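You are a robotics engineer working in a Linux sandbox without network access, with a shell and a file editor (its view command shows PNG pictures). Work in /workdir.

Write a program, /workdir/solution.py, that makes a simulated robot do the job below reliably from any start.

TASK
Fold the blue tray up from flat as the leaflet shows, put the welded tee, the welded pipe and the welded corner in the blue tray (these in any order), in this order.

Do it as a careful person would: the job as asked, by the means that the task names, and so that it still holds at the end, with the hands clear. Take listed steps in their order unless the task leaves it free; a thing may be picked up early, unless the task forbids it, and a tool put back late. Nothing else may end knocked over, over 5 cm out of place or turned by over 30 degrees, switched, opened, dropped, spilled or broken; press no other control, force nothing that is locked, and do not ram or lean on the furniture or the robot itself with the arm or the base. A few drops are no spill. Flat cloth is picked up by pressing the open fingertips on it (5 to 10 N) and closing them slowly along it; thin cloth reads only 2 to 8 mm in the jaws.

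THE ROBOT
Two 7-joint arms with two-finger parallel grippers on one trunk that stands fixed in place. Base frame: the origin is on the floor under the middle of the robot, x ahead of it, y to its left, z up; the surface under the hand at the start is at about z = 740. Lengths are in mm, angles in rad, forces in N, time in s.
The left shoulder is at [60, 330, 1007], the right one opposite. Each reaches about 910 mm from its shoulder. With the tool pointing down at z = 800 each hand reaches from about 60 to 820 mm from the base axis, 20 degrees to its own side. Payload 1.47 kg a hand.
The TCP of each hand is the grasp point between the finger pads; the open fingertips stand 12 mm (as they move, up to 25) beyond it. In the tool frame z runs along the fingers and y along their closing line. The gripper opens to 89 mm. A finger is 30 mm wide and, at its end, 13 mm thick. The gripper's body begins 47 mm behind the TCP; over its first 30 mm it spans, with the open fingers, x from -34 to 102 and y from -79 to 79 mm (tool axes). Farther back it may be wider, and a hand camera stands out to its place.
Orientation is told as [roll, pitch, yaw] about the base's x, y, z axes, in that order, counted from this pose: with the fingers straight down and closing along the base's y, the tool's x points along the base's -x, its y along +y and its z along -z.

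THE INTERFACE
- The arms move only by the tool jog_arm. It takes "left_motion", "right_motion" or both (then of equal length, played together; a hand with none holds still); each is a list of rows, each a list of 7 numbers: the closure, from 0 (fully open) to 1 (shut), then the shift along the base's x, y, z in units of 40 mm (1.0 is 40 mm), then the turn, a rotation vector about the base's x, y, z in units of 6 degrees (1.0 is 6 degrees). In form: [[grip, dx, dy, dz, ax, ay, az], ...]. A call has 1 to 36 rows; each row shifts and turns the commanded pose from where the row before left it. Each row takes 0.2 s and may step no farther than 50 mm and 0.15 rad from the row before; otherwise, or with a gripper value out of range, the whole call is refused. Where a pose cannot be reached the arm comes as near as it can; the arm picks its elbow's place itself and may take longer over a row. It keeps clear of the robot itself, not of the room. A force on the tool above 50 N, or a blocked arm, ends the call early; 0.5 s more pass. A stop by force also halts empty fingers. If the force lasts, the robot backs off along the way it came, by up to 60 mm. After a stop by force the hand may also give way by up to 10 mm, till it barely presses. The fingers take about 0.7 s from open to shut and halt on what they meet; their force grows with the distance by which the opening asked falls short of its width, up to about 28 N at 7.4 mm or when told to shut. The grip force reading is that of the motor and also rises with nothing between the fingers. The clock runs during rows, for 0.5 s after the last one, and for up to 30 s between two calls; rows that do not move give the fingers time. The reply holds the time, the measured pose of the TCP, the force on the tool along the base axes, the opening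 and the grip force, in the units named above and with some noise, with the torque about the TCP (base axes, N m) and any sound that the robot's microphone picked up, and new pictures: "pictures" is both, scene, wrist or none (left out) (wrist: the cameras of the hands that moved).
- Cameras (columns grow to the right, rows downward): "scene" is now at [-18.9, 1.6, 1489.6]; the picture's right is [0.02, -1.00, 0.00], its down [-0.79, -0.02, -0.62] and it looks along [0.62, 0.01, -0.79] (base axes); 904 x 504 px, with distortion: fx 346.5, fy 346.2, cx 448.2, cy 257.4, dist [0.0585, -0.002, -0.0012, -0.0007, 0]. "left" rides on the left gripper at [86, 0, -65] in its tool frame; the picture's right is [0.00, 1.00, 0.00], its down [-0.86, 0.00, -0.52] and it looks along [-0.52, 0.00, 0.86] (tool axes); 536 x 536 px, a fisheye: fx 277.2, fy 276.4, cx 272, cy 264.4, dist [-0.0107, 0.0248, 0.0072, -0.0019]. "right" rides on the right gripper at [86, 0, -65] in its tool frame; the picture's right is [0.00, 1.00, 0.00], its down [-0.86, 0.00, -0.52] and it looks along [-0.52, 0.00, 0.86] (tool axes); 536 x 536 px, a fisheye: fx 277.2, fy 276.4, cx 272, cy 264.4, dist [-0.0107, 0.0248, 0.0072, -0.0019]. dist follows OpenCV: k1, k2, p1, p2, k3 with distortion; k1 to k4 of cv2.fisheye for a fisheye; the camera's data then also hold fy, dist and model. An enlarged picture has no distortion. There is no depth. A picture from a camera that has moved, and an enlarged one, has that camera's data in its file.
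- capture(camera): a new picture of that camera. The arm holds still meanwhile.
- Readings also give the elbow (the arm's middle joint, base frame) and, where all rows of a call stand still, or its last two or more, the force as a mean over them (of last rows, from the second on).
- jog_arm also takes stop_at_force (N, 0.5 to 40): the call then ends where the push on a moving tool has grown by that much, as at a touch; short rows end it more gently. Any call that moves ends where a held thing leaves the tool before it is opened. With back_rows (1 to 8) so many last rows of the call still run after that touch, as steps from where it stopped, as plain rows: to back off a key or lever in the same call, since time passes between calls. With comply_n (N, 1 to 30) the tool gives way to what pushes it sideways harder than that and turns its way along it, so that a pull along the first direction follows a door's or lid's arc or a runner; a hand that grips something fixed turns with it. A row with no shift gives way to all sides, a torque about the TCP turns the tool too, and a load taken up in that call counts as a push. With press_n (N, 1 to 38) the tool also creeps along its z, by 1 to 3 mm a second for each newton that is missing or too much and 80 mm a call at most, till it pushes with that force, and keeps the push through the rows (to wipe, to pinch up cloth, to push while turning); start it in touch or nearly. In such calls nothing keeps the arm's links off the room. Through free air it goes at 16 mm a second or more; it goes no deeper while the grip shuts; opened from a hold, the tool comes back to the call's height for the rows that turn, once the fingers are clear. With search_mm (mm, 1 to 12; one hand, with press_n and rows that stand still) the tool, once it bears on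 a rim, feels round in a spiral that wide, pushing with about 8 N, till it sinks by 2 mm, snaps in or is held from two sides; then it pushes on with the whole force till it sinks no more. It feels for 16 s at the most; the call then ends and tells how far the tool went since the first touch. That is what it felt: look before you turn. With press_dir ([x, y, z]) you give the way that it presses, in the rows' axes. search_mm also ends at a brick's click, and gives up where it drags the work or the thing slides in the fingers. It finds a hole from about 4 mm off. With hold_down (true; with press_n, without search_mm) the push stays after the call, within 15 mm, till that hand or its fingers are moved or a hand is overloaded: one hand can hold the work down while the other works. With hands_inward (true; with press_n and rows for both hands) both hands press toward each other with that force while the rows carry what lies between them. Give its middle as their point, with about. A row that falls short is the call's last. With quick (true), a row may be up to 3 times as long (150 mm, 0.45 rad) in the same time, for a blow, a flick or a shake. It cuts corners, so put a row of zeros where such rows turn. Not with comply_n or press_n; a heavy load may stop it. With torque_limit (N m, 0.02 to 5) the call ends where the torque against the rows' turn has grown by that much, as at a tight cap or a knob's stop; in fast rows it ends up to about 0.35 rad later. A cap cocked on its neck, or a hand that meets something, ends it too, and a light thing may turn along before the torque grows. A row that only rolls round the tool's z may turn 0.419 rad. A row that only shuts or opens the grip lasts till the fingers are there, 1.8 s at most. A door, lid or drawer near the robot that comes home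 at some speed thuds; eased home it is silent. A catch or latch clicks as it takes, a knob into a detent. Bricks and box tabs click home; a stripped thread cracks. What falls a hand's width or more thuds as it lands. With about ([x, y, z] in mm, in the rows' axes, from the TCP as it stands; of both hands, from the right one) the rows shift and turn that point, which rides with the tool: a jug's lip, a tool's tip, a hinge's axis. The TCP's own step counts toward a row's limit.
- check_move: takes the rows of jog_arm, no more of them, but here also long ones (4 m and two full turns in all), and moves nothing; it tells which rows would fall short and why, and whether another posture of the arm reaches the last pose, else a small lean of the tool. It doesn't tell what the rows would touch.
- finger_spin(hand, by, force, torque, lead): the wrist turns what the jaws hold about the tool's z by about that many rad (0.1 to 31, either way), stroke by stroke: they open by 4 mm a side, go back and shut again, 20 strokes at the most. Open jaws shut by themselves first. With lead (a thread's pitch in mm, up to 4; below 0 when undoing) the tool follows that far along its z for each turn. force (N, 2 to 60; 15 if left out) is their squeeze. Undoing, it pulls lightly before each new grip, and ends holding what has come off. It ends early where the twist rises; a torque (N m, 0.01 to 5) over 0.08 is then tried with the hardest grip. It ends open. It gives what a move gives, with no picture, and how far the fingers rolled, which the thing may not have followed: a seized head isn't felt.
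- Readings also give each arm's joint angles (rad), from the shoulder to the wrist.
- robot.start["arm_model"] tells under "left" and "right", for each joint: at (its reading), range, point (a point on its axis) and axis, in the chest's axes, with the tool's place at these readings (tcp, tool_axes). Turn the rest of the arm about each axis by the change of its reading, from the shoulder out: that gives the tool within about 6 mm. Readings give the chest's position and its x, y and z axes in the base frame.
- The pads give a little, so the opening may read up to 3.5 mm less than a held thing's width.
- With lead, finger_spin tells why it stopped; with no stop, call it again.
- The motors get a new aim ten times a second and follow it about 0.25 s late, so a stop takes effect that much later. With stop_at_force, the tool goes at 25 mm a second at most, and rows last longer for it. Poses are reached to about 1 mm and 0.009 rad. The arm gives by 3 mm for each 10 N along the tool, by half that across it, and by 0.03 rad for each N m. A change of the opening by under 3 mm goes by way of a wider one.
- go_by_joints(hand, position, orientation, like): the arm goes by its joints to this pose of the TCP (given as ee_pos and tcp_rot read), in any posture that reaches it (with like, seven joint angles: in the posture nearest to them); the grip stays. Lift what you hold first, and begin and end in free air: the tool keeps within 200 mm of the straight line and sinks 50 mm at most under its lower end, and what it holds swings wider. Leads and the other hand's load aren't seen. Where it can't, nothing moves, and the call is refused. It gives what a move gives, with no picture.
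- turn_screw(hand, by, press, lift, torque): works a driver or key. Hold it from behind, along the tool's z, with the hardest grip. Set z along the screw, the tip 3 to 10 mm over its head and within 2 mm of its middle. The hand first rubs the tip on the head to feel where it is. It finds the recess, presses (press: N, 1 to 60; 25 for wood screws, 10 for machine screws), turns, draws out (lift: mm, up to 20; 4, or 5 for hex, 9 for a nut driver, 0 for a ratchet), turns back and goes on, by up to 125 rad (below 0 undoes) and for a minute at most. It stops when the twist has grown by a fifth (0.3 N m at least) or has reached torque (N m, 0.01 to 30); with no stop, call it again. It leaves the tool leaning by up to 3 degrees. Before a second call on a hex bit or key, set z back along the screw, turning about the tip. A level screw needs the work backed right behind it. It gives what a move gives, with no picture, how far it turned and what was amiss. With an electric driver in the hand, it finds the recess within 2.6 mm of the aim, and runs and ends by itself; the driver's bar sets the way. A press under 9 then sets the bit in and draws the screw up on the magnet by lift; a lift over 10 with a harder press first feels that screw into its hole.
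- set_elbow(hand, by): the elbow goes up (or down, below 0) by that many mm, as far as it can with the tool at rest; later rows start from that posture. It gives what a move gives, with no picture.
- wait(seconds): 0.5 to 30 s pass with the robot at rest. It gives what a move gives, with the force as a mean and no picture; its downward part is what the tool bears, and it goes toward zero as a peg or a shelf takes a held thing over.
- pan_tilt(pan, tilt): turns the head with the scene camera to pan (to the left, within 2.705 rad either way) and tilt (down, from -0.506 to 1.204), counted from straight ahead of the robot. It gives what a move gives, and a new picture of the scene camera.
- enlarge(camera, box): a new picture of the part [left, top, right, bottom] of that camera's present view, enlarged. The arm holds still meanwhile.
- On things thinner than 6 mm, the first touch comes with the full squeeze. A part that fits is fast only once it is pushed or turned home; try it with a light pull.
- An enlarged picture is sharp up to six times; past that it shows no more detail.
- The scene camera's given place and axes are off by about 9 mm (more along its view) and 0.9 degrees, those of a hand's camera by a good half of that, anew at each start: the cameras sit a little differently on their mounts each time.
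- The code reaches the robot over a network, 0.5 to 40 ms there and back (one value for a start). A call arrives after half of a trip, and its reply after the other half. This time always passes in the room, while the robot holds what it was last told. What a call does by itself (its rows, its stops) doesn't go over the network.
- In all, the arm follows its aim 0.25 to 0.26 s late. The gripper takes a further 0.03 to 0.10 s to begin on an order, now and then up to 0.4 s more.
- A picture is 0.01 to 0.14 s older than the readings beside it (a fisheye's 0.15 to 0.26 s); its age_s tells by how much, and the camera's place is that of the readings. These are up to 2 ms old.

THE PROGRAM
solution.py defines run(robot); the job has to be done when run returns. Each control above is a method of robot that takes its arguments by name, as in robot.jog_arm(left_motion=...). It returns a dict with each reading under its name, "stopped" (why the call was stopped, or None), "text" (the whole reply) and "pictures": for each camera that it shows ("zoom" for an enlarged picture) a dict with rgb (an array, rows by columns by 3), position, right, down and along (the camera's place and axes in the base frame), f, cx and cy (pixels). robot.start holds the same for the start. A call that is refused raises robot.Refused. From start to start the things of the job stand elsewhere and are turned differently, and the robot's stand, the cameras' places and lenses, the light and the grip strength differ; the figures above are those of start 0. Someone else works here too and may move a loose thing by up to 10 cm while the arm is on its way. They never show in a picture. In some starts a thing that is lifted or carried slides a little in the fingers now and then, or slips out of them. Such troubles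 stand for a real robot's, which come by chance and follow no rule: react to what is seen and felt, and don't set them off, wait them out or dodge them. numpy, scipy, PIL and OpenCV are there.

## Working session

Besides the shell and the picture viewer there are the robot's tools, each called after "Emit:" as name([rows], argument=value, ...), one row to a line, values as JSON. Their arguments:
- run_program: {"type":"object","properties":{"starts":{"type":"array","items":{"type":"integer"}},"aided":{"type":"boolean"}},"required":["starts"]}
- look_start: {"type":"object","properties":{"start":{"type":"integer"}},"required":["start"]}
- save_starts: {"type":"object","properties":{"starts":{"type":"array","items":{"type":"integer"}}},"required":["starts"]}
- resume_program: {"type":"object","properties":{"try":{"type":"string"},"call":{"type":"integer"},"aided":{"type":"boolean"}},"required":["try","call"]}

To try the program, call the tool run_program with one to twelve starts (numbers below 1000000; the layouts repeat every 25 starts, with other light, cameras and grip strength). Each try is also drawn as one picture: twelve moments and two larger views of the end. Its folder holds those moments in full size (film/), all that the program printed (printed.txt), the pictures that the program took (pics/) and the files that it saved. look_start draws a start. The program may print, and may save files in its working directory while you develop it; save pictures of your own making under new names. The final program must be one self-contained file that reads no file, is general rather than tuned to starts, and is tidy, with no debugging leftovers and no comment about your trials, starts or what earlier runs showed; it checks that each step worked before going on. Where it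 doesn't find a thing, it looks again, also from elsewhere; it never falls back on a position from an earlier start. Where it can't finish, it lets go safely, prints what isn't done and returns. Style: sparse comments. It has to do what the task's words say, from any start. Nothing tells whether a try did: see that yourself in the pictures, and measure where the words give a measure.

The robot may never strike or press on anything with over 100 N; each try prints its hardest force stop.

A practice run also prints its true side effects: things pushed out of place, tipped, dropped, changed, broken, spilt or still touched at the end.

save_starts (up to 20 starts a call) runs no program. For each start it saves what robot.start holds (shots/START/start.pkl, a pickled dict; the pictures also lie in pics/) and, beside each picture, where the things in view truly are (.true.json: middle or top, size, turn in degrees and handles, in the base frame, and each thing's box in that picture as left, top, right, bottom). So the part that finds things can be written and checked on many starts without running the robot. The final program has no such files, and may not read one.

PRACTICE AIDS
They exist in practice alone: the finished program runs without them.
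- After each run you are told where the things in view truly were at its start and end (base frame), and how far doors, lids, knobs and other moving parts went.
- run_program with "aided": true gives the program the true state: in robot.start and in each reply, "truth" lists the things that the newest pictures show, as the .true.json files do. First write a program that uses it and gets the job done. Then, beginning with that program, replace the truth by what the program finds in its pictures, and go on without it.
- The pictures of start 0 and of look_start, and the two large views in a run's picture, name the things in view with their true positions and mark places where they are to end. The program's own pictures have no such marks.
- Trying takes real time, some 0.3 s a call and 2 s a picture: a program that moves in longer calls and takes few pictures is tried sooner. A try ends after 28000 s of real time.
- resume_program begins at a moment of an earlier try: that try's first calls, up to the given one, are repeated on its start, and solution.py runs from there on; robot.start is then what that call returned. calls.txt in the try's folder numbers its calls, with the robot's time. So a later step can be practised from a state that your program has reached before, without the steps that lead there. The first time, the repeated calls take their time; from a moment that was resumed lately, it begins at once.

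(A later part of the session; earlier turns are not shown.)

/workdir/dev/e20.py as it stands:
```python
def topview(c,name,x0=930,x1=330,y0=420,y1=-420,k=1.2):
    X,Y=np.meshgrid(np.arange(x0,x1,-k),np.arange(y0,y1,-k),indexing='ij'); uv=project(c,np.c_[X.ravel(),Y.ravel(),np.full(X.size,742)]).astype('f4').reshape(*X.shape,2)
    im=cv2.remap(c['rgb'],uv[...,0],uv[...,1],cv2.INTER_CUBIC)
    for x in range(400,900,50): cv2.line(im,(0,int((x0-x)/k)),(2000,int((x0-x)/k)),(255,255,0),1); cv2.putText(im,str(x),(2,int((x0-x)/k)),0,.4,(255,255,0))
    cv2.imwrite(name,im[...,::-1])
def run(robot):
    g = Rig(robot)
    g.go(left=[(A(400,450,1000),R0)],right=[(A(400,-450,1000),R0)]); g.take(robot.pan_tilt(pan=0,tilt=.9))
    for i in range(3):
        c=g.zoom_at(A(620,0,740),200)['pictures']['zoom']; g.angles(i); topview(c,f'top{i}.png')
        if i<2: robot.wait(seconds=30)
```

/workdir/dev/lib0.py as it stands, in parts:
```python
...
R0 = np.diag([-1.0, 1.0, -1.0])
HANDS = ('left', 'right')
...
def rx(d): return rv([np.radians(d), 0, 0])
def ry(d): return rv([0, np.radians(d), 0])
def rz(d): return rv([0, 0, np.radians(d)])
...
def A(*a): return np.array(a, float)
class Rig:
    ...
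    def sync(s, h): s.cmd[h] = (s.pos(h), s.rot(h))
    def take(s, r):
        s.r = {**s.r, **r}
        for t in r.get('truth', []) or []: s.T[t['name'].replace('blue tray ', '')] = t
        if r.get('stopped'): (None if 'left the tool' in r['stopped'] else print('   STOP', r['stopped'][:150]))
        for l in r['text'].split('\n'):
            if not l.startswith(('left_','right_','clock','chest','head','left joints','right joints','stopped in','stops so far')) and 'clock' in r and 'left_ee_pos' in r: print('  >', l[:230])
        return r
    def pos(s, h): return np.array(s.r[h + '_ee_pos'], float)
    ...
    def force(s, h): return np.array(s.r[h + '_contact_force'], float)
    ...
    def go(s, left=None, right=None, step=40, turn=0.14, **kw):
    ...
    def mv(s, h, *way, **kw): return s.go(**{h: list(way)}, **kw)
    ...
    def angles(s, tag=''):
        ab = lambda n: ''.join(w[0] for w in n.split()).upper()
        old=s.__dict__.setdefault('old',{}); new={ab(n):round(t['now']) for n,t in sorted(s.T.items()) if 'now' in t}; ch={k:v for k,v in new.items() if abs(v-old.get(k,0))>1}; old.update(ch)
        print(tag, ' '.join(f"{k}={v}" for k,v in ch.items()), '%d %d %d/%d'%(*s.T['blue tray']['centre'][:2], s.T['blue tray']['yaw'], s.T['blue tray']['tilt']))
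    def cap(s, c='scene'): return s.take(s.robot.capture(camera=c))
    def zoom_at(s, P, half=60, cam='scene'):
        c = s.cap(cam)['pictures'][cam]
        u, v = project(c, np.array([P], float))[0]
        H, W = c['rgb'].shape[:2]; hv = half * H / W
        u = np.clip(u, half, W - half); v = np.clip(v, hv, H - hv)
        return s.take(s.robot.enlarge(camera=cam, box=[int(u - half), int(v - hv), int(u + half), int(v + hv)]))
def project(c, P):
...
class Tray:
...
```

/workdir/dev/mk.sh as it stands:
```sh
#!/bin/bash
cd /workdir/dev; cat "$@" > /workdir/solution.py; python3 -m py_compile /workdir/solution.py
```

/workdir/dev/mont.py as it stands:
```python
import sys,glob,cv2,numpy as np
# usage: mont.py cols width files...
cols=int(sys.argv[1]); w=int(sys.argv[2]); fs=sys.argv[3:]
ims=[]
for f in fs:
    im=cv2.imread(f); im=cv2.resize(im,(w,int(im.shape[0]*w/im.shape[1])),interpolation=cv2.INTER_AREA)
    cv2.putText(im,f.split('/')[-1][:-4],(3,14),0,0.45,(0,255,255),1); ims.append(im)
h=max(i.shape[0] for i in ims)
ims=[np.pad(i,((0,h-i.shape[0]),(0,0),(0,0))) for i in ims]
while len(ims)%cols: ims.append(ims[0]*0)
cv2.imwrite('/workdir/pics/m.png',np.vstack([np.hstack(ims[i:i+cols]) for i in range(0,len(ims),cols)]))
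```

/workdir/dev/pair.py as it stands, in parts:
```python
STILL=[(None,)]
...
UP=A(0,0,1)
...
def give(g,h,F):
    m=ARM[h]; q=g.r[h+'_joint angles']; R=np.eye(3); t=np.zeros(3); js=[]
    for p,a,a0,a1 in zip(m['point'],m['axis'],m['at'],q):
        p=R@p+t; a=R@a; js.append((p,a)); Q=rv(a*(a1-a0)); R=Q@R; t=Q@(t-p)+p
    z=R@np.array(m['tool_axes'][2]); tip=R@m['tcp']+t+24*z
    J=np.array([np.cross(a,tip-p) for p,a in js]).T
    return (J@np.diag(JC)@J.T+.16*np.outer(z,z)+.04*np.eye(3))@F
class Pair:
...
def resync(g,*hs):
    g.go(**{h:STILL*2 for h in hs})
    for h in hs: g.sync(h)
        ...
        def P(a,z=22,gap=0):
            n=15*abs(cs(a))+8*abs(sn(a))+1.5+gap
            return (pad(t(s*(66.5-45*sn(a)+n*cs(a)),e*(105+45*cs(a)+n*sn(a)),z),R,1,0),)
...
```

```bash
cd /workdir; python3 dev/mont.py 3 530 runs/041_start8/top?.png runs/041_start3/top?.png; grep -h -o '{[^{]*"leaflet"[^}]*}' -r shots/*/pics/*.true.json | head; python3 - <<'E'
import json,glob
for s in range(12):
    for f in glob.glob(f'/workdir/shots/{s}/pics/*.true.json'):
        for t in json.load(open(f))['things']:
            if not t['name'].startswith(('blue','welded')): print(s,f[-16:],t)
E
```

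```text
{"name": "leaflet", "centre": [792.0, -156.0, 873.0], "size": [420.0, 193.0, 265.0], "yaw": -94.0, "tilt": 0, "foot_top_z": [740.0, 1005.0], "box": [-12, 310, 268, 525]}
{"name": "leaflet", "centre": [792.0, -156.0, 873.0], "size": [420.0, 193.0, 265.0], "yaw": -94.0, "tilt": 0, "foot_top_z": [740.0, 1005.0], "box": [279, 322, 493, 490]}
{"name": "leaflet", "centre": [792.0, -156.0, 873.0], "size": [420.0, 193.0, 265.0], "yaw": -94.0, "tilt": 0, "foot_top_z": [740.0, 1005.0], "box": [329, 76, 507, 217]}
3 _scene.true.json {'name': 'leaflet', 'centre': [792.0, -156.0, 873.0], 'size': [420.0, 193.0, 265.0], 'yaw': -94.0, 'tilt': 0, 'foot_top_z': [740.0, 1005.0], 'box': [329, 76, 507, 217]}
3 _right.true.json {'name': 'leaflet', 'centre': [792.0, -156.0, 873.0], 'size': [420.0, 193.0, 265.0], 'yaw': -94.0, 'tilt': 0, 'foot_top_z': [740.0, 1005.0], 'box': [279, 322, 493, 490]}
3 0_left.true.json {'name': 'leaflet', 'centre': [792.0, -156.0, 873.0], 'size': [420.0, 193.0, 265.0], 'yaw': -94.0, 'tilt': 0, 'foot_top_z': [740.0, 1005.0], 'box': [-12, 310, 268, 525]}
6 _scene.true.json {'name': 'long apron', 'centre': [654.0, -701.0, 767.0], 'size': [227.0, 5.0, 41.0], 'yaw': 0.0, 'tilt': 0, 'foot_top_z': [746.0, 787.0], 'box': [801, 236, 867, 333]}
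6 _scene.true.json {'name': 'long apron', 'centre': [654.0, -747.0, 767.0], 'size': [227.0, 5.0, 41.0], 'yaw': 0.0, 'tilt': 0, 'foot_top_z': [746.0, 787.0], 'box': [824, 238, 896, 337]}
6 _scene.true.json {'name': 'long rib', 'centre': [654.0, -793.0, 767.0], 'size': [227.0, 5.0, 41.0], 'yaw': 0.0, 'tilt': 0, 'foot_top_z': [746.0, 787.0], 'box': [848, 241, 926, 340]}
6 _scene.true.json {'name': 'long rib', 'centre': [654.0, -839.0, 767.0], 'size': [227.0, 5.0, 41.0], 'yaw': 0.0, 'tilt': 0, 'foot_top_z': [746.0, 787.0], 'box': [873, 243, 926, 330]}
6 _right.true.json {'name': 'long apron', 'centre': [654.0, -701.0, 767.0], 'size': [227.0, 5.0, 41.0], 'yaw': 0.0, 'tilt': 0, 'foot_top_z': [746.0, 787.0], 'box': [248, 266, 259, 390]}
6 _right.true.json {'name': 'long apron', 'centre': [654.0, -747.0, 767.0], 'size': [227.0, 5.0, 41.0], 'yaw': 0.0, 'tilt': 0, 'foot_top_z': [746.0, 787.0], 'box': [209, 266, 234, 389]}
6 _right.true.json {'name': 'long rib', 'centre': [654.0, -793.0, 767.0], 'size': [227.0, 5.0, 41.0], 'yaw': 0.0, 'tilt': 0, 'foot_top_z': [746.0, 787.0], 'box': [173, 266, 210, 388]}
6 _right.true.json {'name': 'long rib', 'centre': [654.0, -839.0, 767.0], 'size': [227.0, 5.0, 41.0], 'yaw': 0.0, 'tilt': 0, 'foot_top_z': [746.0, 787.0], 'box': [140, 266, 186, 386]}
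6 0_left.true.json {'name': 'long apron', 'centre': [654.0, -701.0, 767.0], 'size': [227.0, 5.0, 41.0], 'yaw': 0.0, 'tilt': 0, 'foot_top_z': [746.0, 787.0]}
6 0_left.true.json {'name': 'long apron', 'centre': [654.0, -747.0, 767.0], 'size': [227.0, 5.0, 41.0], 'yaw': 0.0, 'tilt': 0, 'foot_top_z': [746.0, 787.0]}
6 0_left.true.json {'name': 'long rib', 'centre': [654.0, -793.0, 767.0], 'size': [227.0, 5.0, 41.0], 'yaw': 0.0, 'tilt': 0, 'foot_top_z': [746.0, 787.0]}
6 0_left.true.json {'name': 'long rib', 'centre': [654.0, -839.0, 767.0], 'size': [227.0, 5.0, 41.0], 'yaw': 0.0, 'tilt': 0, 'foot_top_z': [746.0, 787.0]}
```

View /workdir/pics/m.png

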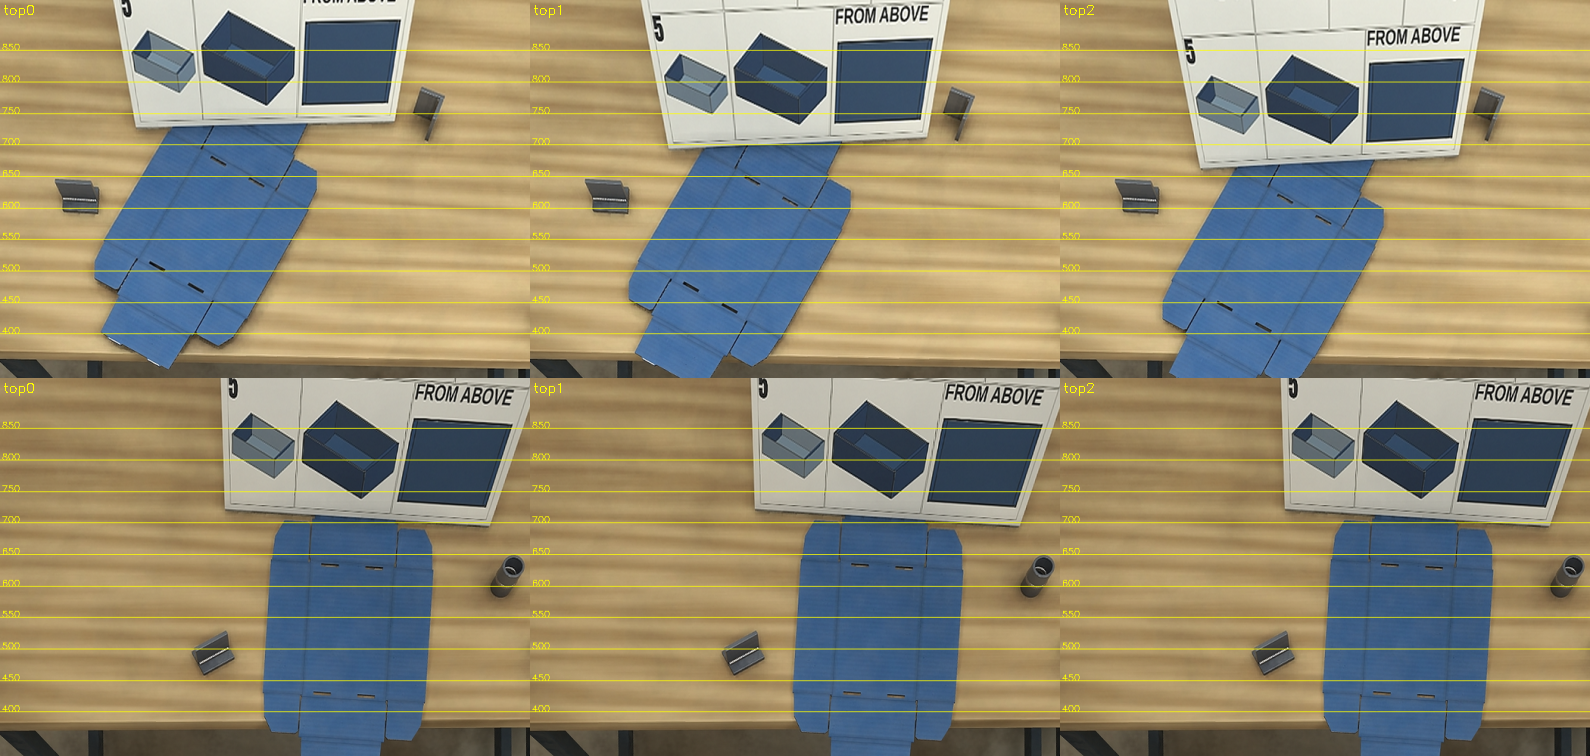

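```bash
cd /workdir; sed -i '/^def run/,$d' dev/e20.py; cat > dev/e19.py <<'E'
def run(robot):
    g = Rig(robot)
    g.go(left=[(A(430,300,950),R0)],right=[(A(500,-300,950),R0)]); g.cap(); t=Tray(g)
    eight=t.c[1]>0
    foot,y=(722,50) if eight else (700,-150)
    spot=t(0,150,0) if eight else A(430,-50,740)
    R=rx(-20)@R0; P=lambda z: spot+UP*z-R@A(0,0,24.5)
    Rr=rx(10)@ry(-25)@R0; Q=lambda x,z: (A(x,y,740+z)-Rr@A(-15,0,12.4),Rr,0)
    g.go(left=[(P(100),R,1),(P(18),)],right=[Q(foot-40,150),Q(foot-25,35)]); resync(g,*HANDS)
    g.mv('left',(P(5),),step=4)
    g.mv('left',*STILL*12,press_n=18,press_dir=[0,0,-1],hold_down=True); g.cap('left'); g.angles(f'pin {g.pos("left")} {g.force("left")}')
    for x in range(foot-10,foot+130,10):
        r=g.mv('right',Q(x,30),*STILL*2,step=4); g.cap('left'); g.angles(f'{x} {g.pos("right")} {g.force("right")} {g.force("left")}')
        if r['stopped'] or np.linalg.norm(g.force('right'))>35: break
    g.mv('right',Q(x-30,30),Q(x-50,150)); g.sync('left'); g.mv('left',(P(20),),step=5); g.mv('left',(P(150),)); g.go(left=[(A(400,450,1000),R0)],right=[(A(400,-450,1000),R0)])
    c=g.zoom_at(A(620,0,740),200)['pictures']['zoom']; g.angles('end'); topview(c,f'top.png')
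E
dev/mk.sh lib0.py clear.py pair.py ends.py e20.py e19.py
```

```text
(no output)
```

Emit:
run_program(starts=[8,3], aided=true)

```text
start 8: the program ran to its end; ended at 35 s after 37 calls; force stops 2, the hardest at 50 N; side effects: none; picture: runs/042_start8/film.png
truly, at the start (base frame, mm): blue tray middle [591.0, 93.0, 747.0], turned 152.0 degrees; welded tee middle [625.0, 297.0, 758.0], turned -92.0 degrees; blue tray inside top [589.0, 89.0, 748.0], turned 152.0 degrees; welded pipe middle [433.0, -477.0, 760.0], turned 106.0 degrees; welded corner middle [765.0, -255.0, 758.0], turned 69.0 degrees; blue tray right wall top middle [436.0, 174.0, 753.0], turned to -0.1 degrees (shut 90.0, open 0.0); blue tray right inner wall middle [406.0, 190.0, 754.0], turned to -0.0 degrees (shut 90.0, open 0.0); blue tray right outer wall middle [467.0, 157.0, 752.0], turned to -0.5 degrees (shut 90.0, open 0.0); blue tray right back ear middle [426.0, 69.0, 751.0], turned to 0.1 degrees (shut 90.0, open 0.0); blue tray right front ear middle [516.0, 241.0, 752.0], turned to -0.2 degrees (shut 90.0, open 0.0); blue tray back wall middle [545.0, 6.0, 746.0], turned to 0.5 degrees (shut 90.0, open 0.0); blue tray front wall middle [636.0, 180.0, 747.0], turned to -1.7 degrees (shut 90.0, open 0.0); blue tray left back ear middle [665.0, -56.0, 742.0], turned to 2.0 degrees (shut 90.0, open 0.0)
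truly, at the end (base frame, mm): blue tray middle [645.0, 64.0, 747.0], turned 165.0 degrees; welded tee middle [625.0, 297.0, 758.0], turned -92.0 degrees; blue tray inside top [644.0, 60.0, 749.0], turned 165.0 degrees; welded pipe middle [433.0, -477.0, 760.0], turned 106.0 degrees; welded corner middle [765.0, -255.0, 758.0], turned 69.0 degrees; blue tray right front ear middle [540.0, 193.0, 753.0], turned to -0.1 degrees (shut 90.0, open 0.0); blue tray right inner wall middle [443.0, 119.0, 756.0], turned to 0.1 degrees (shut 90.0, open 0.0); blue tray right wall top middle [476.0, 110.0, 755.0], turned to -0.2 degrees (shut 90.0, open 0.0); blue tray right outer wall middle [510.0, 101.0, 753.0], turned to -0.2 degrees (shut 90.0, open 0.0)
truly, parts that move: blue tray right wall top turns from 90 (shut) to 0 (open) degrees: -0.1 at the start, -0.2 to 1.7 on the way, -0.2 at the end; blue tray right inner wall turns from 90 (shut) to 0 (open) degrees: -0 at the start, -0 to 1.5 on the way, 0.1 at the end; blue tray right outer wall turns from 90 (shut) to 0 (open) degrees: -0.5 at the start, -1.7 to 0.3 on the way, -0.2 at the end; blue tray right back ear turns from 90 (shut) to 0 (open) degrees: 0.1 at the start, -0.2 to 0.6 on the way, -0.2 at the end; blue tray right front ear turns from 90 (shut) to 0 (open) degrees: -0.2 at the start, -0.2 to 0.5 on the way, -0.1 at the end; blue tray back wall turns from 90 (shut) to 0 (open) degrees: 0.5 at the start, -0.3 to 0.6 on the way, 0.6 at the end; blue tray front wall turns from 90 (shut) to 0 (open) degrees: -1.7 at the start, -1.8 to -1.1 on the way, -1.6 at the end; blue tray left back ear turns from 90 (shut) to 0 (open) degrees: 2 at the start, -0.2 to 2.1 on the way, 2.1 at the end
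   STOP stopped in row 4 (left hand): the force on the tool passed its limit at 50 N (the readings are from after the stop); the commanded pose is now the mea
pin [457.1 172.2 769. ] [ 0.6 -0.8  2.2]  586 91 153/1
712 [693.3  48.7 774.1] [ 0.3 -0.1 -0.1] [-0.2  0.8  4.6] FW=-2 591 87 154/1
722 [703.1  48.  774. ] [-0.2  0.3 -0.1] [0.1 0.4 1.9]  595 85 154/0
732 [712.   48.8 774.6] [ 0.4  0.  -0.1] [ 1.3 -0.1  1.4]  600 82 155/0
742 [723.1  49.  774.5] [-0.1 -0.4  0.2] [ 0.4 -1.1  1.6]  607 80 157/0
752 [732.9  49.  774.3] [-1.1 -0.1  0.4] [-5.8  8.3 20.8] RWT=2 613 77 158/0
762 [740.   48.  774.2] [ 0.  -0.3  0.4] [-1.1  2.4  6.3]  621 76 159/0
772 [743.9  45.6 774.5] [-0.8  0.4 -0.2] [-0.9  1.6  4.8]  629 73 161/0
  > right hand out of reach, approached as far as the arm can: row 1 (row 1: joint 1 at its end (1 is at the shoulder); short by 3.0 mm and 0.0 rad)
782 [743.9  45.6 774.5] [ 0.3  0.4 -0.8] [-0.1 -0.5  0.6] RWT=0 633 71 162/0
  > right hand out of reach, approached as far as the arm can: row 2 (row 2: joint 1 at its end (1 is at the shoulder); short by 3.0 mm and 0.0 rad)
792 [745.   44.2 774.8] [ 0.5 -0.4  0. ] [-0.9  0.5  2.5]  637 70 162/0
  > right hand out of reach, approached as far as the arm can: row 2 (row 2: joint 1 at its end (1 is at the shoulder); short by 6.0 mm and 0.0 rad)
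802 [747.5  42.9 774.8] [ 0.6  0.3 -0.1] [-9.3 10.  26.1]  641 68 163/0
  > right hand out of reach, approached as far as the arm can: row 1 (row 1: joint 1 at its end (1 is at the shoulder); short by 3.0 mm and 0.0 rad)
812 [748.7  42.9 774.9] [-0.4  0.7  0.4] [1.2 0.2 2.9]  644 67 164/0
   STOP stopped in row 2 (left hand): the force on the tool passed its limit at 50 N (the readings are from after the stop); the commanded pose is now the mea
  > right hand out of reach, approached as far as the arm can: row 1 (row 1: joint 1 at its end (1 is at the shoulder); short by 3.0 mm and 0.0 rad)
822 [748.9  42.6 774.7] [-1.1  1.  -0.2] [-3.6  2.2  7.9] ROW=-2 648 66 165/1
  > right hand out of reach, approached as far as the arm can: row 1 (row 1: joint 1 at its end (1 is at the shoulder); short by 25.0 mm and 0.017 rad)
end LBE=2 LFE=3 LOW=4 ROW=0 645 64 165/3

start 3: the program ran to its end; ended at 34 s after 33 calls; force stops 1, the hardest at 50 N; side effects: none; picture: runs/042_start3/film.png
truly, at the start (base frame, mm): blue tray middle [519.0, -134.0, 742.0], turned -4.0 degrees; welded tee middle [482.0, 81.0, 758.0], turned -62.0 degrees; blue tray inside top [520.0, -130.0, 743.0], turned -4.0 degrees; welded pipe middle [589.0, -378.0, 760.0], turned -43.0 degrees; welded corner middle [481.0, -468.0, 758.0], turned -128.0 degrees; blue tray left back ear middle [391.0, -28.0, 742.0], turned to 0.1 degrees (shut 90.0, open 0.0); blue tray back wall middle [526.0, -36.0, 741.0], turned to -0.0 degrees (shut 90.0, open 0.0); blue tray left outer wall middle [380.0, -124.0, 741.0], turned to -0.2 degrees (shut 90.0, open 0.0); blue tray left wall top middle [345.0, -122.0, 741.0], turned to -0.1 degrees (shut 90.0, open 0.0); blue tray right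 back ear middle [660.0, -47.0, 742.0], turned to 0.7 degrees (shut 90.0, open 0.0); blue tray left inner wall middle [311.0, -119.0, 741.0], turned to -0.1 degrees (shut 90.0, open 0.0); blue tray left front ear middle [378.0, -221.0, 742.0], turned to -0.1 degrees (shut 90.0, open 0.0); blue tray right outer wall middle [659.0, -144.0, 743.0], turned to 1.9 degrees (shut 90.0, open 0.0); blue tray front wall middle [513.0, -232.0, 742.0], turned to 0.1 degrees (shut 90.0, open 0.0); blue tray right wall top middle [694.0, -146.0, 744.0], turned to 0.1 degrees (shut 90.0, open 0.0); leaflet middle [792.0, -156.0, 873.0], turned -94.0 degrees
truly, at the end (base frame, mm): blue tray middle [581.0, -136.0, 741.0], turned 3.0 degrees; welded tee middle [482.0, 81.0, 758.0], turned -62.0 degrees; blue tray inside top [581.0, -132.0, 743.0], turned 3.0 degrees; welded pipe middle [589.0, -378.0, 760.0], turned -43.0 degrees; welded corner middle [481.0, -468.0, 758.0], turned -128.0 degrees; blue tray left front ear middle [453.0, -240.0, 742.0], turned to 0.2 degrees (shut 90.0, open 0.0); blue tray front wall middle [587.0, -234.0, 742.0], turned to 0.1 degrees (shut 90.0, open 0.0); blue tray left inner wall middle [373.0, -148.0, 741.0], turned to -0.1 degrees (shut 90.0, open 0.0); blue tray left wall top middle [407.0, -146.0, 742.0], turned to -0.2 degrees (shut 90.0, open 0.0); blue tray left outer wall middle [442.0, -144.0, 742.0], turned to 0.1 degrees (shut 90.0, open 0.0)
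truly, parts that move: blue tray left back ear turns from 90 (shut) to 0 (open) degrees: 0.1 at the start, -0 to 0.1 on the way, -0 at the end; blue tray back wall turns from 90 (shut) to 0 (open) degrees: -0 at the start, -0 to -0 on the way, -0 at the end; blue tray left outer wall turns from 90 (shut) to 0 (open) degrees: -0.2 at the start, -0.2 to 0.2 on the way, 0.1 at the end; blue tray left wall top turns from 90 (shut) to 0 (open) degrees: -0.1 at the start, -0.2 to -0.1 on the way, -0.2 at the end; blue tray right back ear turns from 90 (shut) to 0 (open) degrees: 0.7 at the start, 0.7 to 0.8 on the way, 0.8 at the end; blue tray left inner wall turns from 90 (shut) to 0 (open) degrees: -0.1 at the start, -0.1 to -0.1 on the way, -0.1 at the end; blue tray left front ear turns from 90 (shut) to 0 (open) degrees: -0.1 at the start, -0.1 to 0.2 on the way, 0.2 at the end; blue tray right outer wall turns from 90 (shut) to 0 (open) degrees: 1.9 at the start, 0.5 to 3.7 on the way, 2.7 at the end
pin [431.7 -42.4 767.4] [-4.7  2.4 17.7] ROW=4 RWT=11 521 -135 -4/0
690 [ 671.5 -150.6  775.2] [-0.3 -0.4 -0.1] [-5.3  3.1 17.8]  521 -135 -4/0
700 [ 680.6 -150.   774.9] [-2.4  1.3  0.8] [-4.5  3.4 17.5] RWT=13 521 -135 -4/0
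710 [ 688.3 -150.   774.3] [-6.4  1.1  0. ] [ 1.1  0.8 18.6]  526 -135 -3/0
720 [ 697.2 -149.4  772.7] [-8.1  1.   0.3] [ 1.2  0.  18.7]  530 -133 -1/0
730 [ 706.2 -147.7  772.9] [-12.1   1.7   1.9] [ 5.4 -2.5 16.3]  536 -131 0/0
740 [ 714.8 -146.6  773.1] [-15.7   1.9   2.8] [ 8.1 -2.9 16.1] ROW=2 543 -131 1/0
750 [ 724.5 -145.4  773.8] [-15.6   3.7   3.2] [ 7.3  0.  18.3]  552 -132 2/0
760 [ 734.4 -145.2  774.4] [-15.9   3.1   3.7] [ 8.2 -0.7 17.8]  561 -133 2/0
770 [ 744.3 -144.9  774.3] [-16.5   3.3   4.4] [ 8.3 -1.2 16.8] ROW=0 RWT=15 571 -134 3/0
   STOP stopped in row 4 (left hand): the force on the tool passed its limit at 50 N (the readings are from after the stop); the commanded pose is now the mea
780 [ 751.5 -144.5  774.8] [0.1 0.  0.2] [-0.7 -1.   3.1]  581 -136 3/0
end ROW=3 RWT=12 581 -136 3/0
```

```bash
cd /workdir; cat > dev/e19.py <<'E'
def run(robot):
    g = Rig(robot)
    g.go(left=[(A(430,300,950),R0)],right=[(A(500,-300,950),R0)]); g.cap(); t=Tray(g)
    eight=t.c[1]>0
    foot,y=(722,20) if eight else (703,-150)
    ax=t.R[:,1]*np.sign(t.R[0,1]); a=np.degrees(np.arctan2(ax[1],ax[0])); sd=rz(90)@ax
    R=rz(a)@ry(-20)@R0; Rr=rx(10)@ry(-25)@R0; Q=lambda x,z: (A(x,y,740+z)-Rr@A(-15,0,12.4),Rr,0)
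    P=lambda d,z: t.c-ax*(101+d)+sd*35.5*(-1 if eight else 1)+UP*z-R@A(15,0,24.5)
    g.go(left=[(P(-10,100),R,1),(P(-10,20),)],right=[Q(foot-40,150),Q(foot-25,30)]); resync(g,*HANDS)
    g.cap('left'); t=Tray(g)
    g.go(left=[(P(-10,8),),(P(-10,1),)]+STILL*2,right=[Q(foot-5,20)],step=3); print(g.pos('left')-P(-10,0),g.force('left'))
    F=A(0,0,0)
    for d in [-6,-3,0,3,6,9,12,16,20,24,28,32,36,40]+list(range(48,130,8)):
        r=g.mv('left',(P(d,0)-give(g,'left',A(*F[:2],4+.2*np.hypot(*F[:2])))*UP,),*STILL*2,step=2); g.cap('left'); F=g.force('left')
        g.angles(f'{d} z {g.pos("left")[2]-P(0,0)[2]:.1f} {F} {g.force("right")}')
        if r['stopped'] or np.linalg.norm(F)>40:
            for i in range(3): g.take(robot.wait(seconds=4)); g.cap('left'); g.angles(f'wait {g.force("left")}')
            if r['stopped'] or np.linalg.norm(g.force('left'))>33: break
    g.sync('left'); g.mv('left',(g.pos('left')+ax*2,),(g.pos('left')+ax*2+UP*20,),step=5); g.mv('left',(P(d,150),)); g.mv('right',Q(foot-20,30),Q(foot-50,150)); g.go(left=[(A(400,450,1000),R0)],right=[(A(400,-450,1000),R0)])
    c=g.zoom_at(A(620,0,740),200)['pictures']['zoom']; g.angles('end'); topview(c,f'top.png')
E
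dev/mk.sh lib0.py clear.py pair.py ends.py e20.py e19.py
```

```text
(no output)
```

Emit:
run_program(starts=[3], aided=true)

```text
start 3: the program ran to its end; ended at 68 s after 51 calls; force stops 0; side effects: none; picture: runs/043_start3/film.png
truly, at the start (base frame, mm): blue tray middle [519.0, -134.0, 742.0], turned -4.0 degrees; welded tee middle [482.0, 81.0, 758.0], turned -62.0 degrees; blue tray inside top [520.0, -130.0, 743.0], turned -4.0 degrees; welded pipe middle [589.0, -378.0, 760.0], turned -43.0 degrees; welded corner middle [481.0, -468.0, 758.0], turned -128.0 degrees; blue tray left back ear middle [391.0, -28.0, 742.0], turned to 0.1 degrees (shut 90.0, open 0.0); blue tray back wall middle [526.0, -36.0, 741.0], turned to -0.0 degrees (shut 90.0, open 0.0); blue tray left outer wall middle [380.0, -124.0, 741.0], turned to -0.2 degrees (shut 90.0, open 0.0); blue tray left wall top middle [345.0, -122.0, 741.0], turned to -0.1 degrees (shut 90.0, open 0.0); blue tray right back ear middle [660.0, -47.0, 742.0], turned to 0.7 degrees (shut 90.0, open 0.0); blue tray left inner wall middle [311.0, -119.0, 741.0], turned to -0.1 degrees (shut 90.0, open 0.0); blue tray left front ear middle [378.0, -221.0, 742.0], turned to -0.1 degrees (shut 90.0, open 0.0); blue tray right outer wall middle [659.0, -144.0, 743.0], turned to 1.9 degrees (shut 90.0, open 0.0); blue tray front wall middle [513.0, -232.0, 742.0], turned to 0.1 degrees (shut 90.0, open 0.0); blue tray right wall top middle [694.0, -146.0, 744.0], turned to 0.1 degrees (shut 90.0, open 0.0); leaflet middle [792.0, -156.0, 873.0], turned -94.0 degrees
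truly, at the end (base frame, mm): blue tray middle [514.0, -139.0, 742.0], turned 2.0 degrees; welded tee middle [482.0, 81.0, 758.0], turned -62.0 degrees; blue tray inside top [514.0, -135.0, 743.0], turned 2.0 degrees; welded pipe middle [589.0, -378.0, 760.0], turned -43.0 degrees; welded corner middle [481.0, -468.0, 758.0], turned -128.0 degrees; blue tray left front ear middle [384.0, -241.0, 742.0], turned to -0.2 degrees (shut 90.0, open 0.0); blue tray front wall middle [518.0, -237.0, 742.0], turned to 0.0 degrees (shut 90.0, open 0.0); blue tray left outer wall middle [374.0, -145.0, 741.0], turned to -1.0 degrees (shut 90.0, open 0.0); blue tray left wall top middle [340.0, -146.0, 741.0], turned to -0.5 degrees (shut 90.0, open 0.0); blue tray left inner wall middle [305.0, -148.0, 740.0], turned to -0.3 degrees (shut 90.0, open 0.0); blue tray right front ear middle [653.0, -230.0, 742.0], turned to 0.6 degrees (shut 90.0, open 0.0)
truly, parts that move: blue tray left back ear turns from 90 (shut) to 0 (open) degrees: 0.1 at the start, -0.2 to 0.1 on the way, -0.2 at the end; blue tray back wall turns from 90 (shut) to 0 (open) degrees: -0 at the start, -0 to 0.1 on the way, -0 at the end; blue tray left outer wall turns from 90 (shut) to 0 (open) degrees: -0.2 at the start, -1 to 0 on the way, -1 at the end; blue tray left wall top turns from 90 (shut) to 0 (open) degrees: -0.1 at the start, -0.5 to -0.1 on the way, -0.5 at the end; blue tray right back ear turns from 90 (shut) to 0 (open) degrees: 0.7 at the start, 0.7 to 2.3 on the way, 2.3 at the end; blue tray left inner wall turns from 90 (shut) to 0 (open) degrees: -0.1 at the start, -0.3 to -0.1 on the way, -0.3 at the end; blue tray left front ear turns from 90 (shut) to 0 (open) degrees: -0.1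 at the start, -0.2 to 0.1 on the way, -0.2 at the end; blue tray right outer wall turns from 90 (shut) to 0 (open) degrees: 1.9 at the start, 0 to 2 on the way, 0.4 at the end
  > left hand out of reach, approached as far as the arm can: row 9 (row 9: the arm would meet the other arm; short by 7.0 mm and 0.0 rad)
   STOP stopped in row 21 (left hand): the arm was blocked (arm near the other arm); the commanded pose is now the measured one
[-0.9 44.9 71.7] [-0.2 -0.3 -0.7]
-6 z 2.0 [-1.8  3.4  8.3] [-0.4 -0.2  1.4] RWT=18 521 -134 -4/0
-3 z 1.7 [1.1 1.4 6. ] [-0.1  0.2  1.6]  521 -134 -4/0
0 z 1.0 [1.8 0.4 7.7] [-0.8  0.1  2.3]  521 -134 -4/0
3 z 1.1 [ 4.1 -0.6  6.1] [-0.1  0.4  2.8]  521 -134 -4/0
6 z 0.8 [ 7.8 -1.2  5.8] [-3.2 -0.4  3. ]  519 -134 -4/0
9 z 0.8 [ 8.5 -1.7  9.8] [-3.   0.7  2.8]  518 -133 -4/0
12 z 0.9 [10.6 -2.2  9.4] [-6.   0.2  1.7]  516 -133 -3/0
16 z 0.7 [12.7 -0.9 10.3] [-7.5  1.   2.6]  514 -132 -3/0
20 z 0.7 [13.9 -2.4  8.4] [-8.4  1.7  1.3]  512 -131 -2/0
24 z 0.7 [15.8 -4.   9.9] [-10.3   2.1   1.9]  510 -130 -2/0
28 z 0.7 [18.3 -3.1 10.7] [-12.6   1.2   1.7] RWT=16 508 -129 -1/0
32 z 0.9 [20.4 -3.5 11.2] [-14.7   2.1   2.2]  506 -128 -1/0
36 z 0.8 [23.6 -5.2 11.5] [-17.3   2.2   3.3]  505 -127 -1/0
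40 z 0.8 [27.6 -6.3 10.8] [-19.8   3.4   4.2]  503 -127 -1/0
48 z 1.0 [34.1 -5.9 13.7] [-25.6   2.7   7.5]  501 -126 -1/0
56 z 0.8 [41.9 -7.2 15.5] [-32.2   4.    9.6]  499 -125 0/0
wait [41.7 -6.1 16. ]  498 -125 0/0
wait [41.5 -6.3 16.4]  498 -125 0/0
wait [41.1 -6.2 16.8]  498 -125 0/0
  > left hand out of reach, approached as far as the arm can: row 3 (row 3: the arm would meet the other arm; short by 11.0 mm and 0.0 rad)
end RBE=2 514 -139 2/0
```

```bash
cd /workdir; cat > dev/e18.py <<'E'
def run(robot):
    g = Rig(robot); g.cap(); t=Tray(g)
    fx,fy={591:(735,195),519:(716,55),618:(750,150),575:(745,175),564:(735,305)}[min((591,519,618,575,564),key=lambda v:abs(v-t.c[0]))]
    g.go(right=[(A(400,-420,1000),)], left=[(A(520,fy+130,950),rz(105)@R0),(None,rz(210)@R0)])
    R=rz(-55)@ry(-65)@rz(-90)@R0
    g.mv('left',(A(fx-40,fy+110,900),R),(A(fx+35,fy+80,832),R)); c=g.cap('left')['pictures']['left']
    u,v=project(c,A(fx+20,fy-130,750)[None])[0]; g.take(robot.enlarge(camera='left',box=[int(u-70),int(v-70),int(u+70),int(v+70)]))
    for n,v in g.T.items():
        if v.get('centre',[0])[0]>690: print(n,v['centre'],v.get('now'),v.get('pivot'),v.get('handles'),v.get('tilt'))
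E
dev/mk.sh lib0.py clear.py pair.py ends.py e18.py
```

```text
(no output)
```

Emit:
run_program(starts=[3,8], aided=true)

```text
start 3: the program ran to its end; ended at 9 s after 5 calls; force stops 0; side effects: none; picture: runs/044_start3/film.png
truly, at the start (base frame, mm): blue tray middle [519.0, -134.0, 742.0], turned -4.0 degrees; welded tee middle [482.0, 81.0, 758.0], turned -62.0 degrees; blue tray inside top [520.0, -130.0, 743.0], turned -4.0 degrees; welded pipe middle [589.0, -378.0, 760.0], turned -43.0 degrees; welded corner middle [481.0, -468.0, 758.0], turned -128.0 degrees; blue tray left back ear middle [391.0, -28.0, 742.0], turned to 0.1 degrees (shut 90.0, open 0.0); blue tray back wall middle [526.0, -36.0, 741.0], turned to -0.0 degrees (shut 90.0, open 0.0); blue tray left outer wall middle [380.0, -124.0, 741.0], turned to -0.2 degrees (shut 90.0, open 0.0); blue tray left wall top middle [345.0, -122.0, 741.0], turned to -0.1 degrees (shut 90.0, open 0.0); blue tray right back ear middle [660.0, -47.0, 742.0], turned to 0.7 degrees (shut 90.0, open 0.0); blue tray left inner wall middle [311.0, -119.0, 741.0], turned to -0.1 degrees (shut 90.0, open 0.0); blue tray left front ear middle [378.0, -221.0, 742.0], turned to -0.1 degrees (shut 90.0, open 0.0); blue tray right outer wall middle [659.0, -144.0, 743.0], turned to 1.9 degrees (shut 90.0, open 0.0); blue tray front wall middle [513.0, -232.0, 742.0], turned to 0.1 degrees (shut 90.0, open 0.0); blue tray right wall top middle [694.0, -146.0, 744.0], turned to 0.1 degrees (shut 90.0, open 0.0); leaflet middle [792.0, -156.0, 873.0], turned -94.0 degrees
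truly, at the end (base frame, mm): blue tray middle [519.0, -134.0, 742.0], turned -4.0 degrees; welded tee middle [482.0, 81.0, 758.0], turned -62.0 degrees; blue tray inside top [520.0, -130.0, 743.0], turned -4.0 degrees; welded pipe middle [589.0, -378.0, 760.0], turned -43.0 degrees; welded corner middle [481.0, -468.0, 758.0], turned -128.0 degrees; blue tray right back ear middle [661.0, -47.0, 742.0], turned to 0.8 degrees (shut 90.0, open 0.0); leaflet middle [792.0, -156.0, 873.0], turned -94.0 degrees; blue tray back wall middle [526.0, -36.0, 742.0], turned to -0.0 degrees (shut 90.0, open 0.0); blue tray right inner wall middle [728.0, -148.0, 745.0], turned to -0.4 degrees (shut 90.0, open 0.0); blue tray right wall top middle [694.0, -146.0, 744.0], turned to 0.0 degrees (shut 90.0, open 0.0); blue tray right outer wall middle [659.0, -144.0, 743.0], turned to 1.9 degrees (shut 90.0, open 0.0); blue tray left front ear middle [378.0, -221.0, 742.0], turned to -0.0 degrees (shut 90.0, open 0.0); blue tray front wall middle [513.0, -232.0, 741.0], turned to 0.0 degrees (shut 90.0, open 0.0); blue tray left outer wall middle [380.0, -124.0, 742.0], turned to -0.1 degrees (shut 90.0, open 0.0); blue tray left wall top middle [345.0, -122.0, 741.0], turned to -0.1 degrees (shut 90.0, open 0.0); blue tray right front ear middle [647.0, -240.0, 741.0], turned to 0.1 degrees (shut 90.0, open 0.0)
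truly, parts that move: blue tray left back ear turns from 90 (shut) to 0 (open) degrees: 0.1 at the start, 0 to 0.1 on the way, 0 at the end; blue tray back wall turns from 90 (shut) to 0 (open) degrees: -0 at the start, -0 to 0.1 on the way, -0 at the end; blue tray left outer wall turns from 90 (shut) to 0 (open) degrees: -0.2 at the start, -0.2 to -0.1 on the way, -0.1 at the end; blue tray left wall top turns from 90 (shut) to 0 (open) degrees: -0.1 at the start, -0.1 to -0.1 on the way, -0.1 at the end; blue tray right back ear turns from 90 (shut) to 0 (open) degrees: 0.7 at the start, 0.7 to 0.8 on the way, 0.8 at the end; blue tray left inner wall turns from 90 (shut) to 0 (open) degrees: -0.1 at the start, -0.1 to -0.1 on the way, -0.1 at the end; blue tray left front ear turns from 90 (shut) to 0 (open) degrees: -0.1 at the start, -0.1 to -0 on the way, -0 at the end; blue tray right outer wall turns from 90 (shut) to 0 (open) degrees: 1.9 at the start, 1.9 to 2 on the way, 1.9 at the end
right wall top [694.0, -146.0, 744.0] 0.0 [690.0, -146.0, 744.0] None None
leaflet [792.0, -156.0, 873.0] None None None 0
right inner wall [728.0, -148.0, 745.0] -0.4 [697.0, -146.0, 744.0] [[751.0, -150.0, 745.0]] None

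start 8: the program ran to its end; ended at 10 s after 5 calls; force stops 0; side effects: none; picture: runs/044_start8/film.png
truly, at the start (base frame, mm): blue tray middle [591.0, 93.0, 747.0], turned 152.0 degrees; welded tee middle [625.0, 297.0, 758.0], turned -92.0 degrees; blue tray inside top [589.0, 89.0, 748.0], turned 152.0 degrees; welded pipe middle [433.0, -477.0, 760.0], turned 106.0 degrees; welded corner middle [765.0, -255.0, 758.0], turned 69.0 degrees; blue tray right wall top middle [436.0, 174.0, 753.0], turned to -0.1 degrees (shut 90.0, open 0.0); blue tray right inner wall middle [406.0, 190.0, 754.0], turned to -0.0 degrees (shut 90.0, open 0.0); blue tray right outer wall middle [467.0, 157.0, 752.0], turned to -0.5 degrees (shut 90.0, open 0.0); blue tray right back ear middle [426.0, 69.0, 751.0], turned to 0.1 degrees (shut 90.0, open 0.0); blue tray right front ear middle [516.0, 241.0, 752.0], turned to -0.2 degrees (shut 90.0, open 0.0); blue tray back wall middle [545.0, 6.0, 746.0], turned to 0.5 degrees (shut 90.0, open 0.0); blue tray front wall middle [636.0, 180.0, 747.0], turned to -1.7 degrees (shut 90.0, open 0.0); blue tray left back ear middle [665.0, -56.0, 742.0], turned to 2.0 degrees (shut 90.0, open 0.0)
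truly, at the end (base frame, mm): blue tray middle [581.0, 91.0, 747.0], turned 152.0 degrees; welded tee middle [625.0, 297.0, 758.0], turned -92.0 degrees; blue tray inside top [579.0, 87.0, 748.0], turned 152.0 degrees; welded pipe middle [433.0, -477.0, 760.0], turned 106.0 degrees; welded corner middle [765.0, -255.0, 758.0], turned 69.0 degrees; blue tray left front ear middle [745.0, 114.0, 743.0], turned to 2.5 degrees (shut 90.0, open 0.0); blue tray front wall middle [627.0, 178.0, 747.0], turned to -1.7 degrees (shut 90.0, open 0.0); blue tray left outer wall middle [705.0, 26.0, 743.0], turned to 3.1 degrees (shut 90.0, open 0.0); blue tray right front ear middle [507.0, 239.0, 752.0], turned to -0.2 degrees (shut 90.0, open 0.0); leaflet middle [846.0, 5.0, 873.0], turned -87.0 degrees; blue tray left wall top middle [736.0, 10.0, 744.0], turned to 0.5 degrees (shut 90.0, open 0.0); blue tray left inner wall middle [766.0, -6.0, 744.0], turned to -0.3 degrees (shut 90.0, open 0.0); blue tray right outer wall middle [457.0, 156.0, 751.0], turned to -0.5 degrees (shut 90.0, open 0.0); blue tray left back ear middle [655.0, -57.0, 742.0], turned to 1.8 degrees (shut 90.0, open 0.0); blue tray right wall top middle [426.0, 172.0, 753.0], turned to -0.2 degrees (shut 90.0, open 0.0); blue tray back wall middle [535.0, 4.0, 746.0], turned to 0.5 degrees (shut 90.0, open 0.0)
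truly, parts that move: blue tray right wall top turns from 90 (shut) to 0 (open) degrees: -0.1 at the start, -0.2 to -0.1 on the way, -0.2 at the end; blue tray right inner wall turns from 90 (shut) to 0 (open) degrees: -0 at the start, -0 to -0 on the way, -0 at the end; blue tray right outer wall turns from 90 (shut) to 0 (open) degrees: -0.5 at the start, -0.6 to -0.5 on the way, -0.5 at the end; blue tray right back ear turns from 90 (shut) to 0 (open) degrees: 0.1 at the start, 0.1 to 0.1 on the way, 0.1 at the end; blue tray right front ear turns from 90 (shut) to 0 (open) degrees: -0.2 at the start, -0.2 to -0.2 on the way, -0.2 at the end; blue tray back wall turns from 90 (shut) to 0 (open) degrees: 0.5 at the start, 0.5 to 0.6 on the way, 0.5 at the end; blue tray front wall turns from 90 (shut) to 0 (open) degrees: -1.7 at the start, -1.7 to -1.3 on the way, -1.7 at the end; blue tray left back ear turns from 90 (shut) to 0 (open) degrees: 2 at the start, 1.8 to 2 on the way, 1.8 at the end
welded corner [765.0, -255.0, 758.0] None None None 0
left front ear [745.0, 114.0, 743.0] 2.4 [720.0, 130.0, 743.0] [[765.0, 99.0, 743.0]] None
left outer wall [705.0, 26.0, 743.0] 3.1 [677.0, 41.0, 743.0] None None
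left wall top [736.0, 10.0, 744.0] 0.2 [733.0, 11.0, 743.0] None None
leaflet [846.0, 5.0, 873.0] None None None 0
left inner wall [766.0, -6.0, 744.0] -0.1 [739.0, 8.0, 744.0] [[787.0, -17.0, 745.0]] None
```

```bash
cd /workdir; python3 dev/mont.py 2 700 $(ls runs/044_start{3,8}/pics/*.png | grep -v -e 000_ -e scene)
```

```text
(no output)
```

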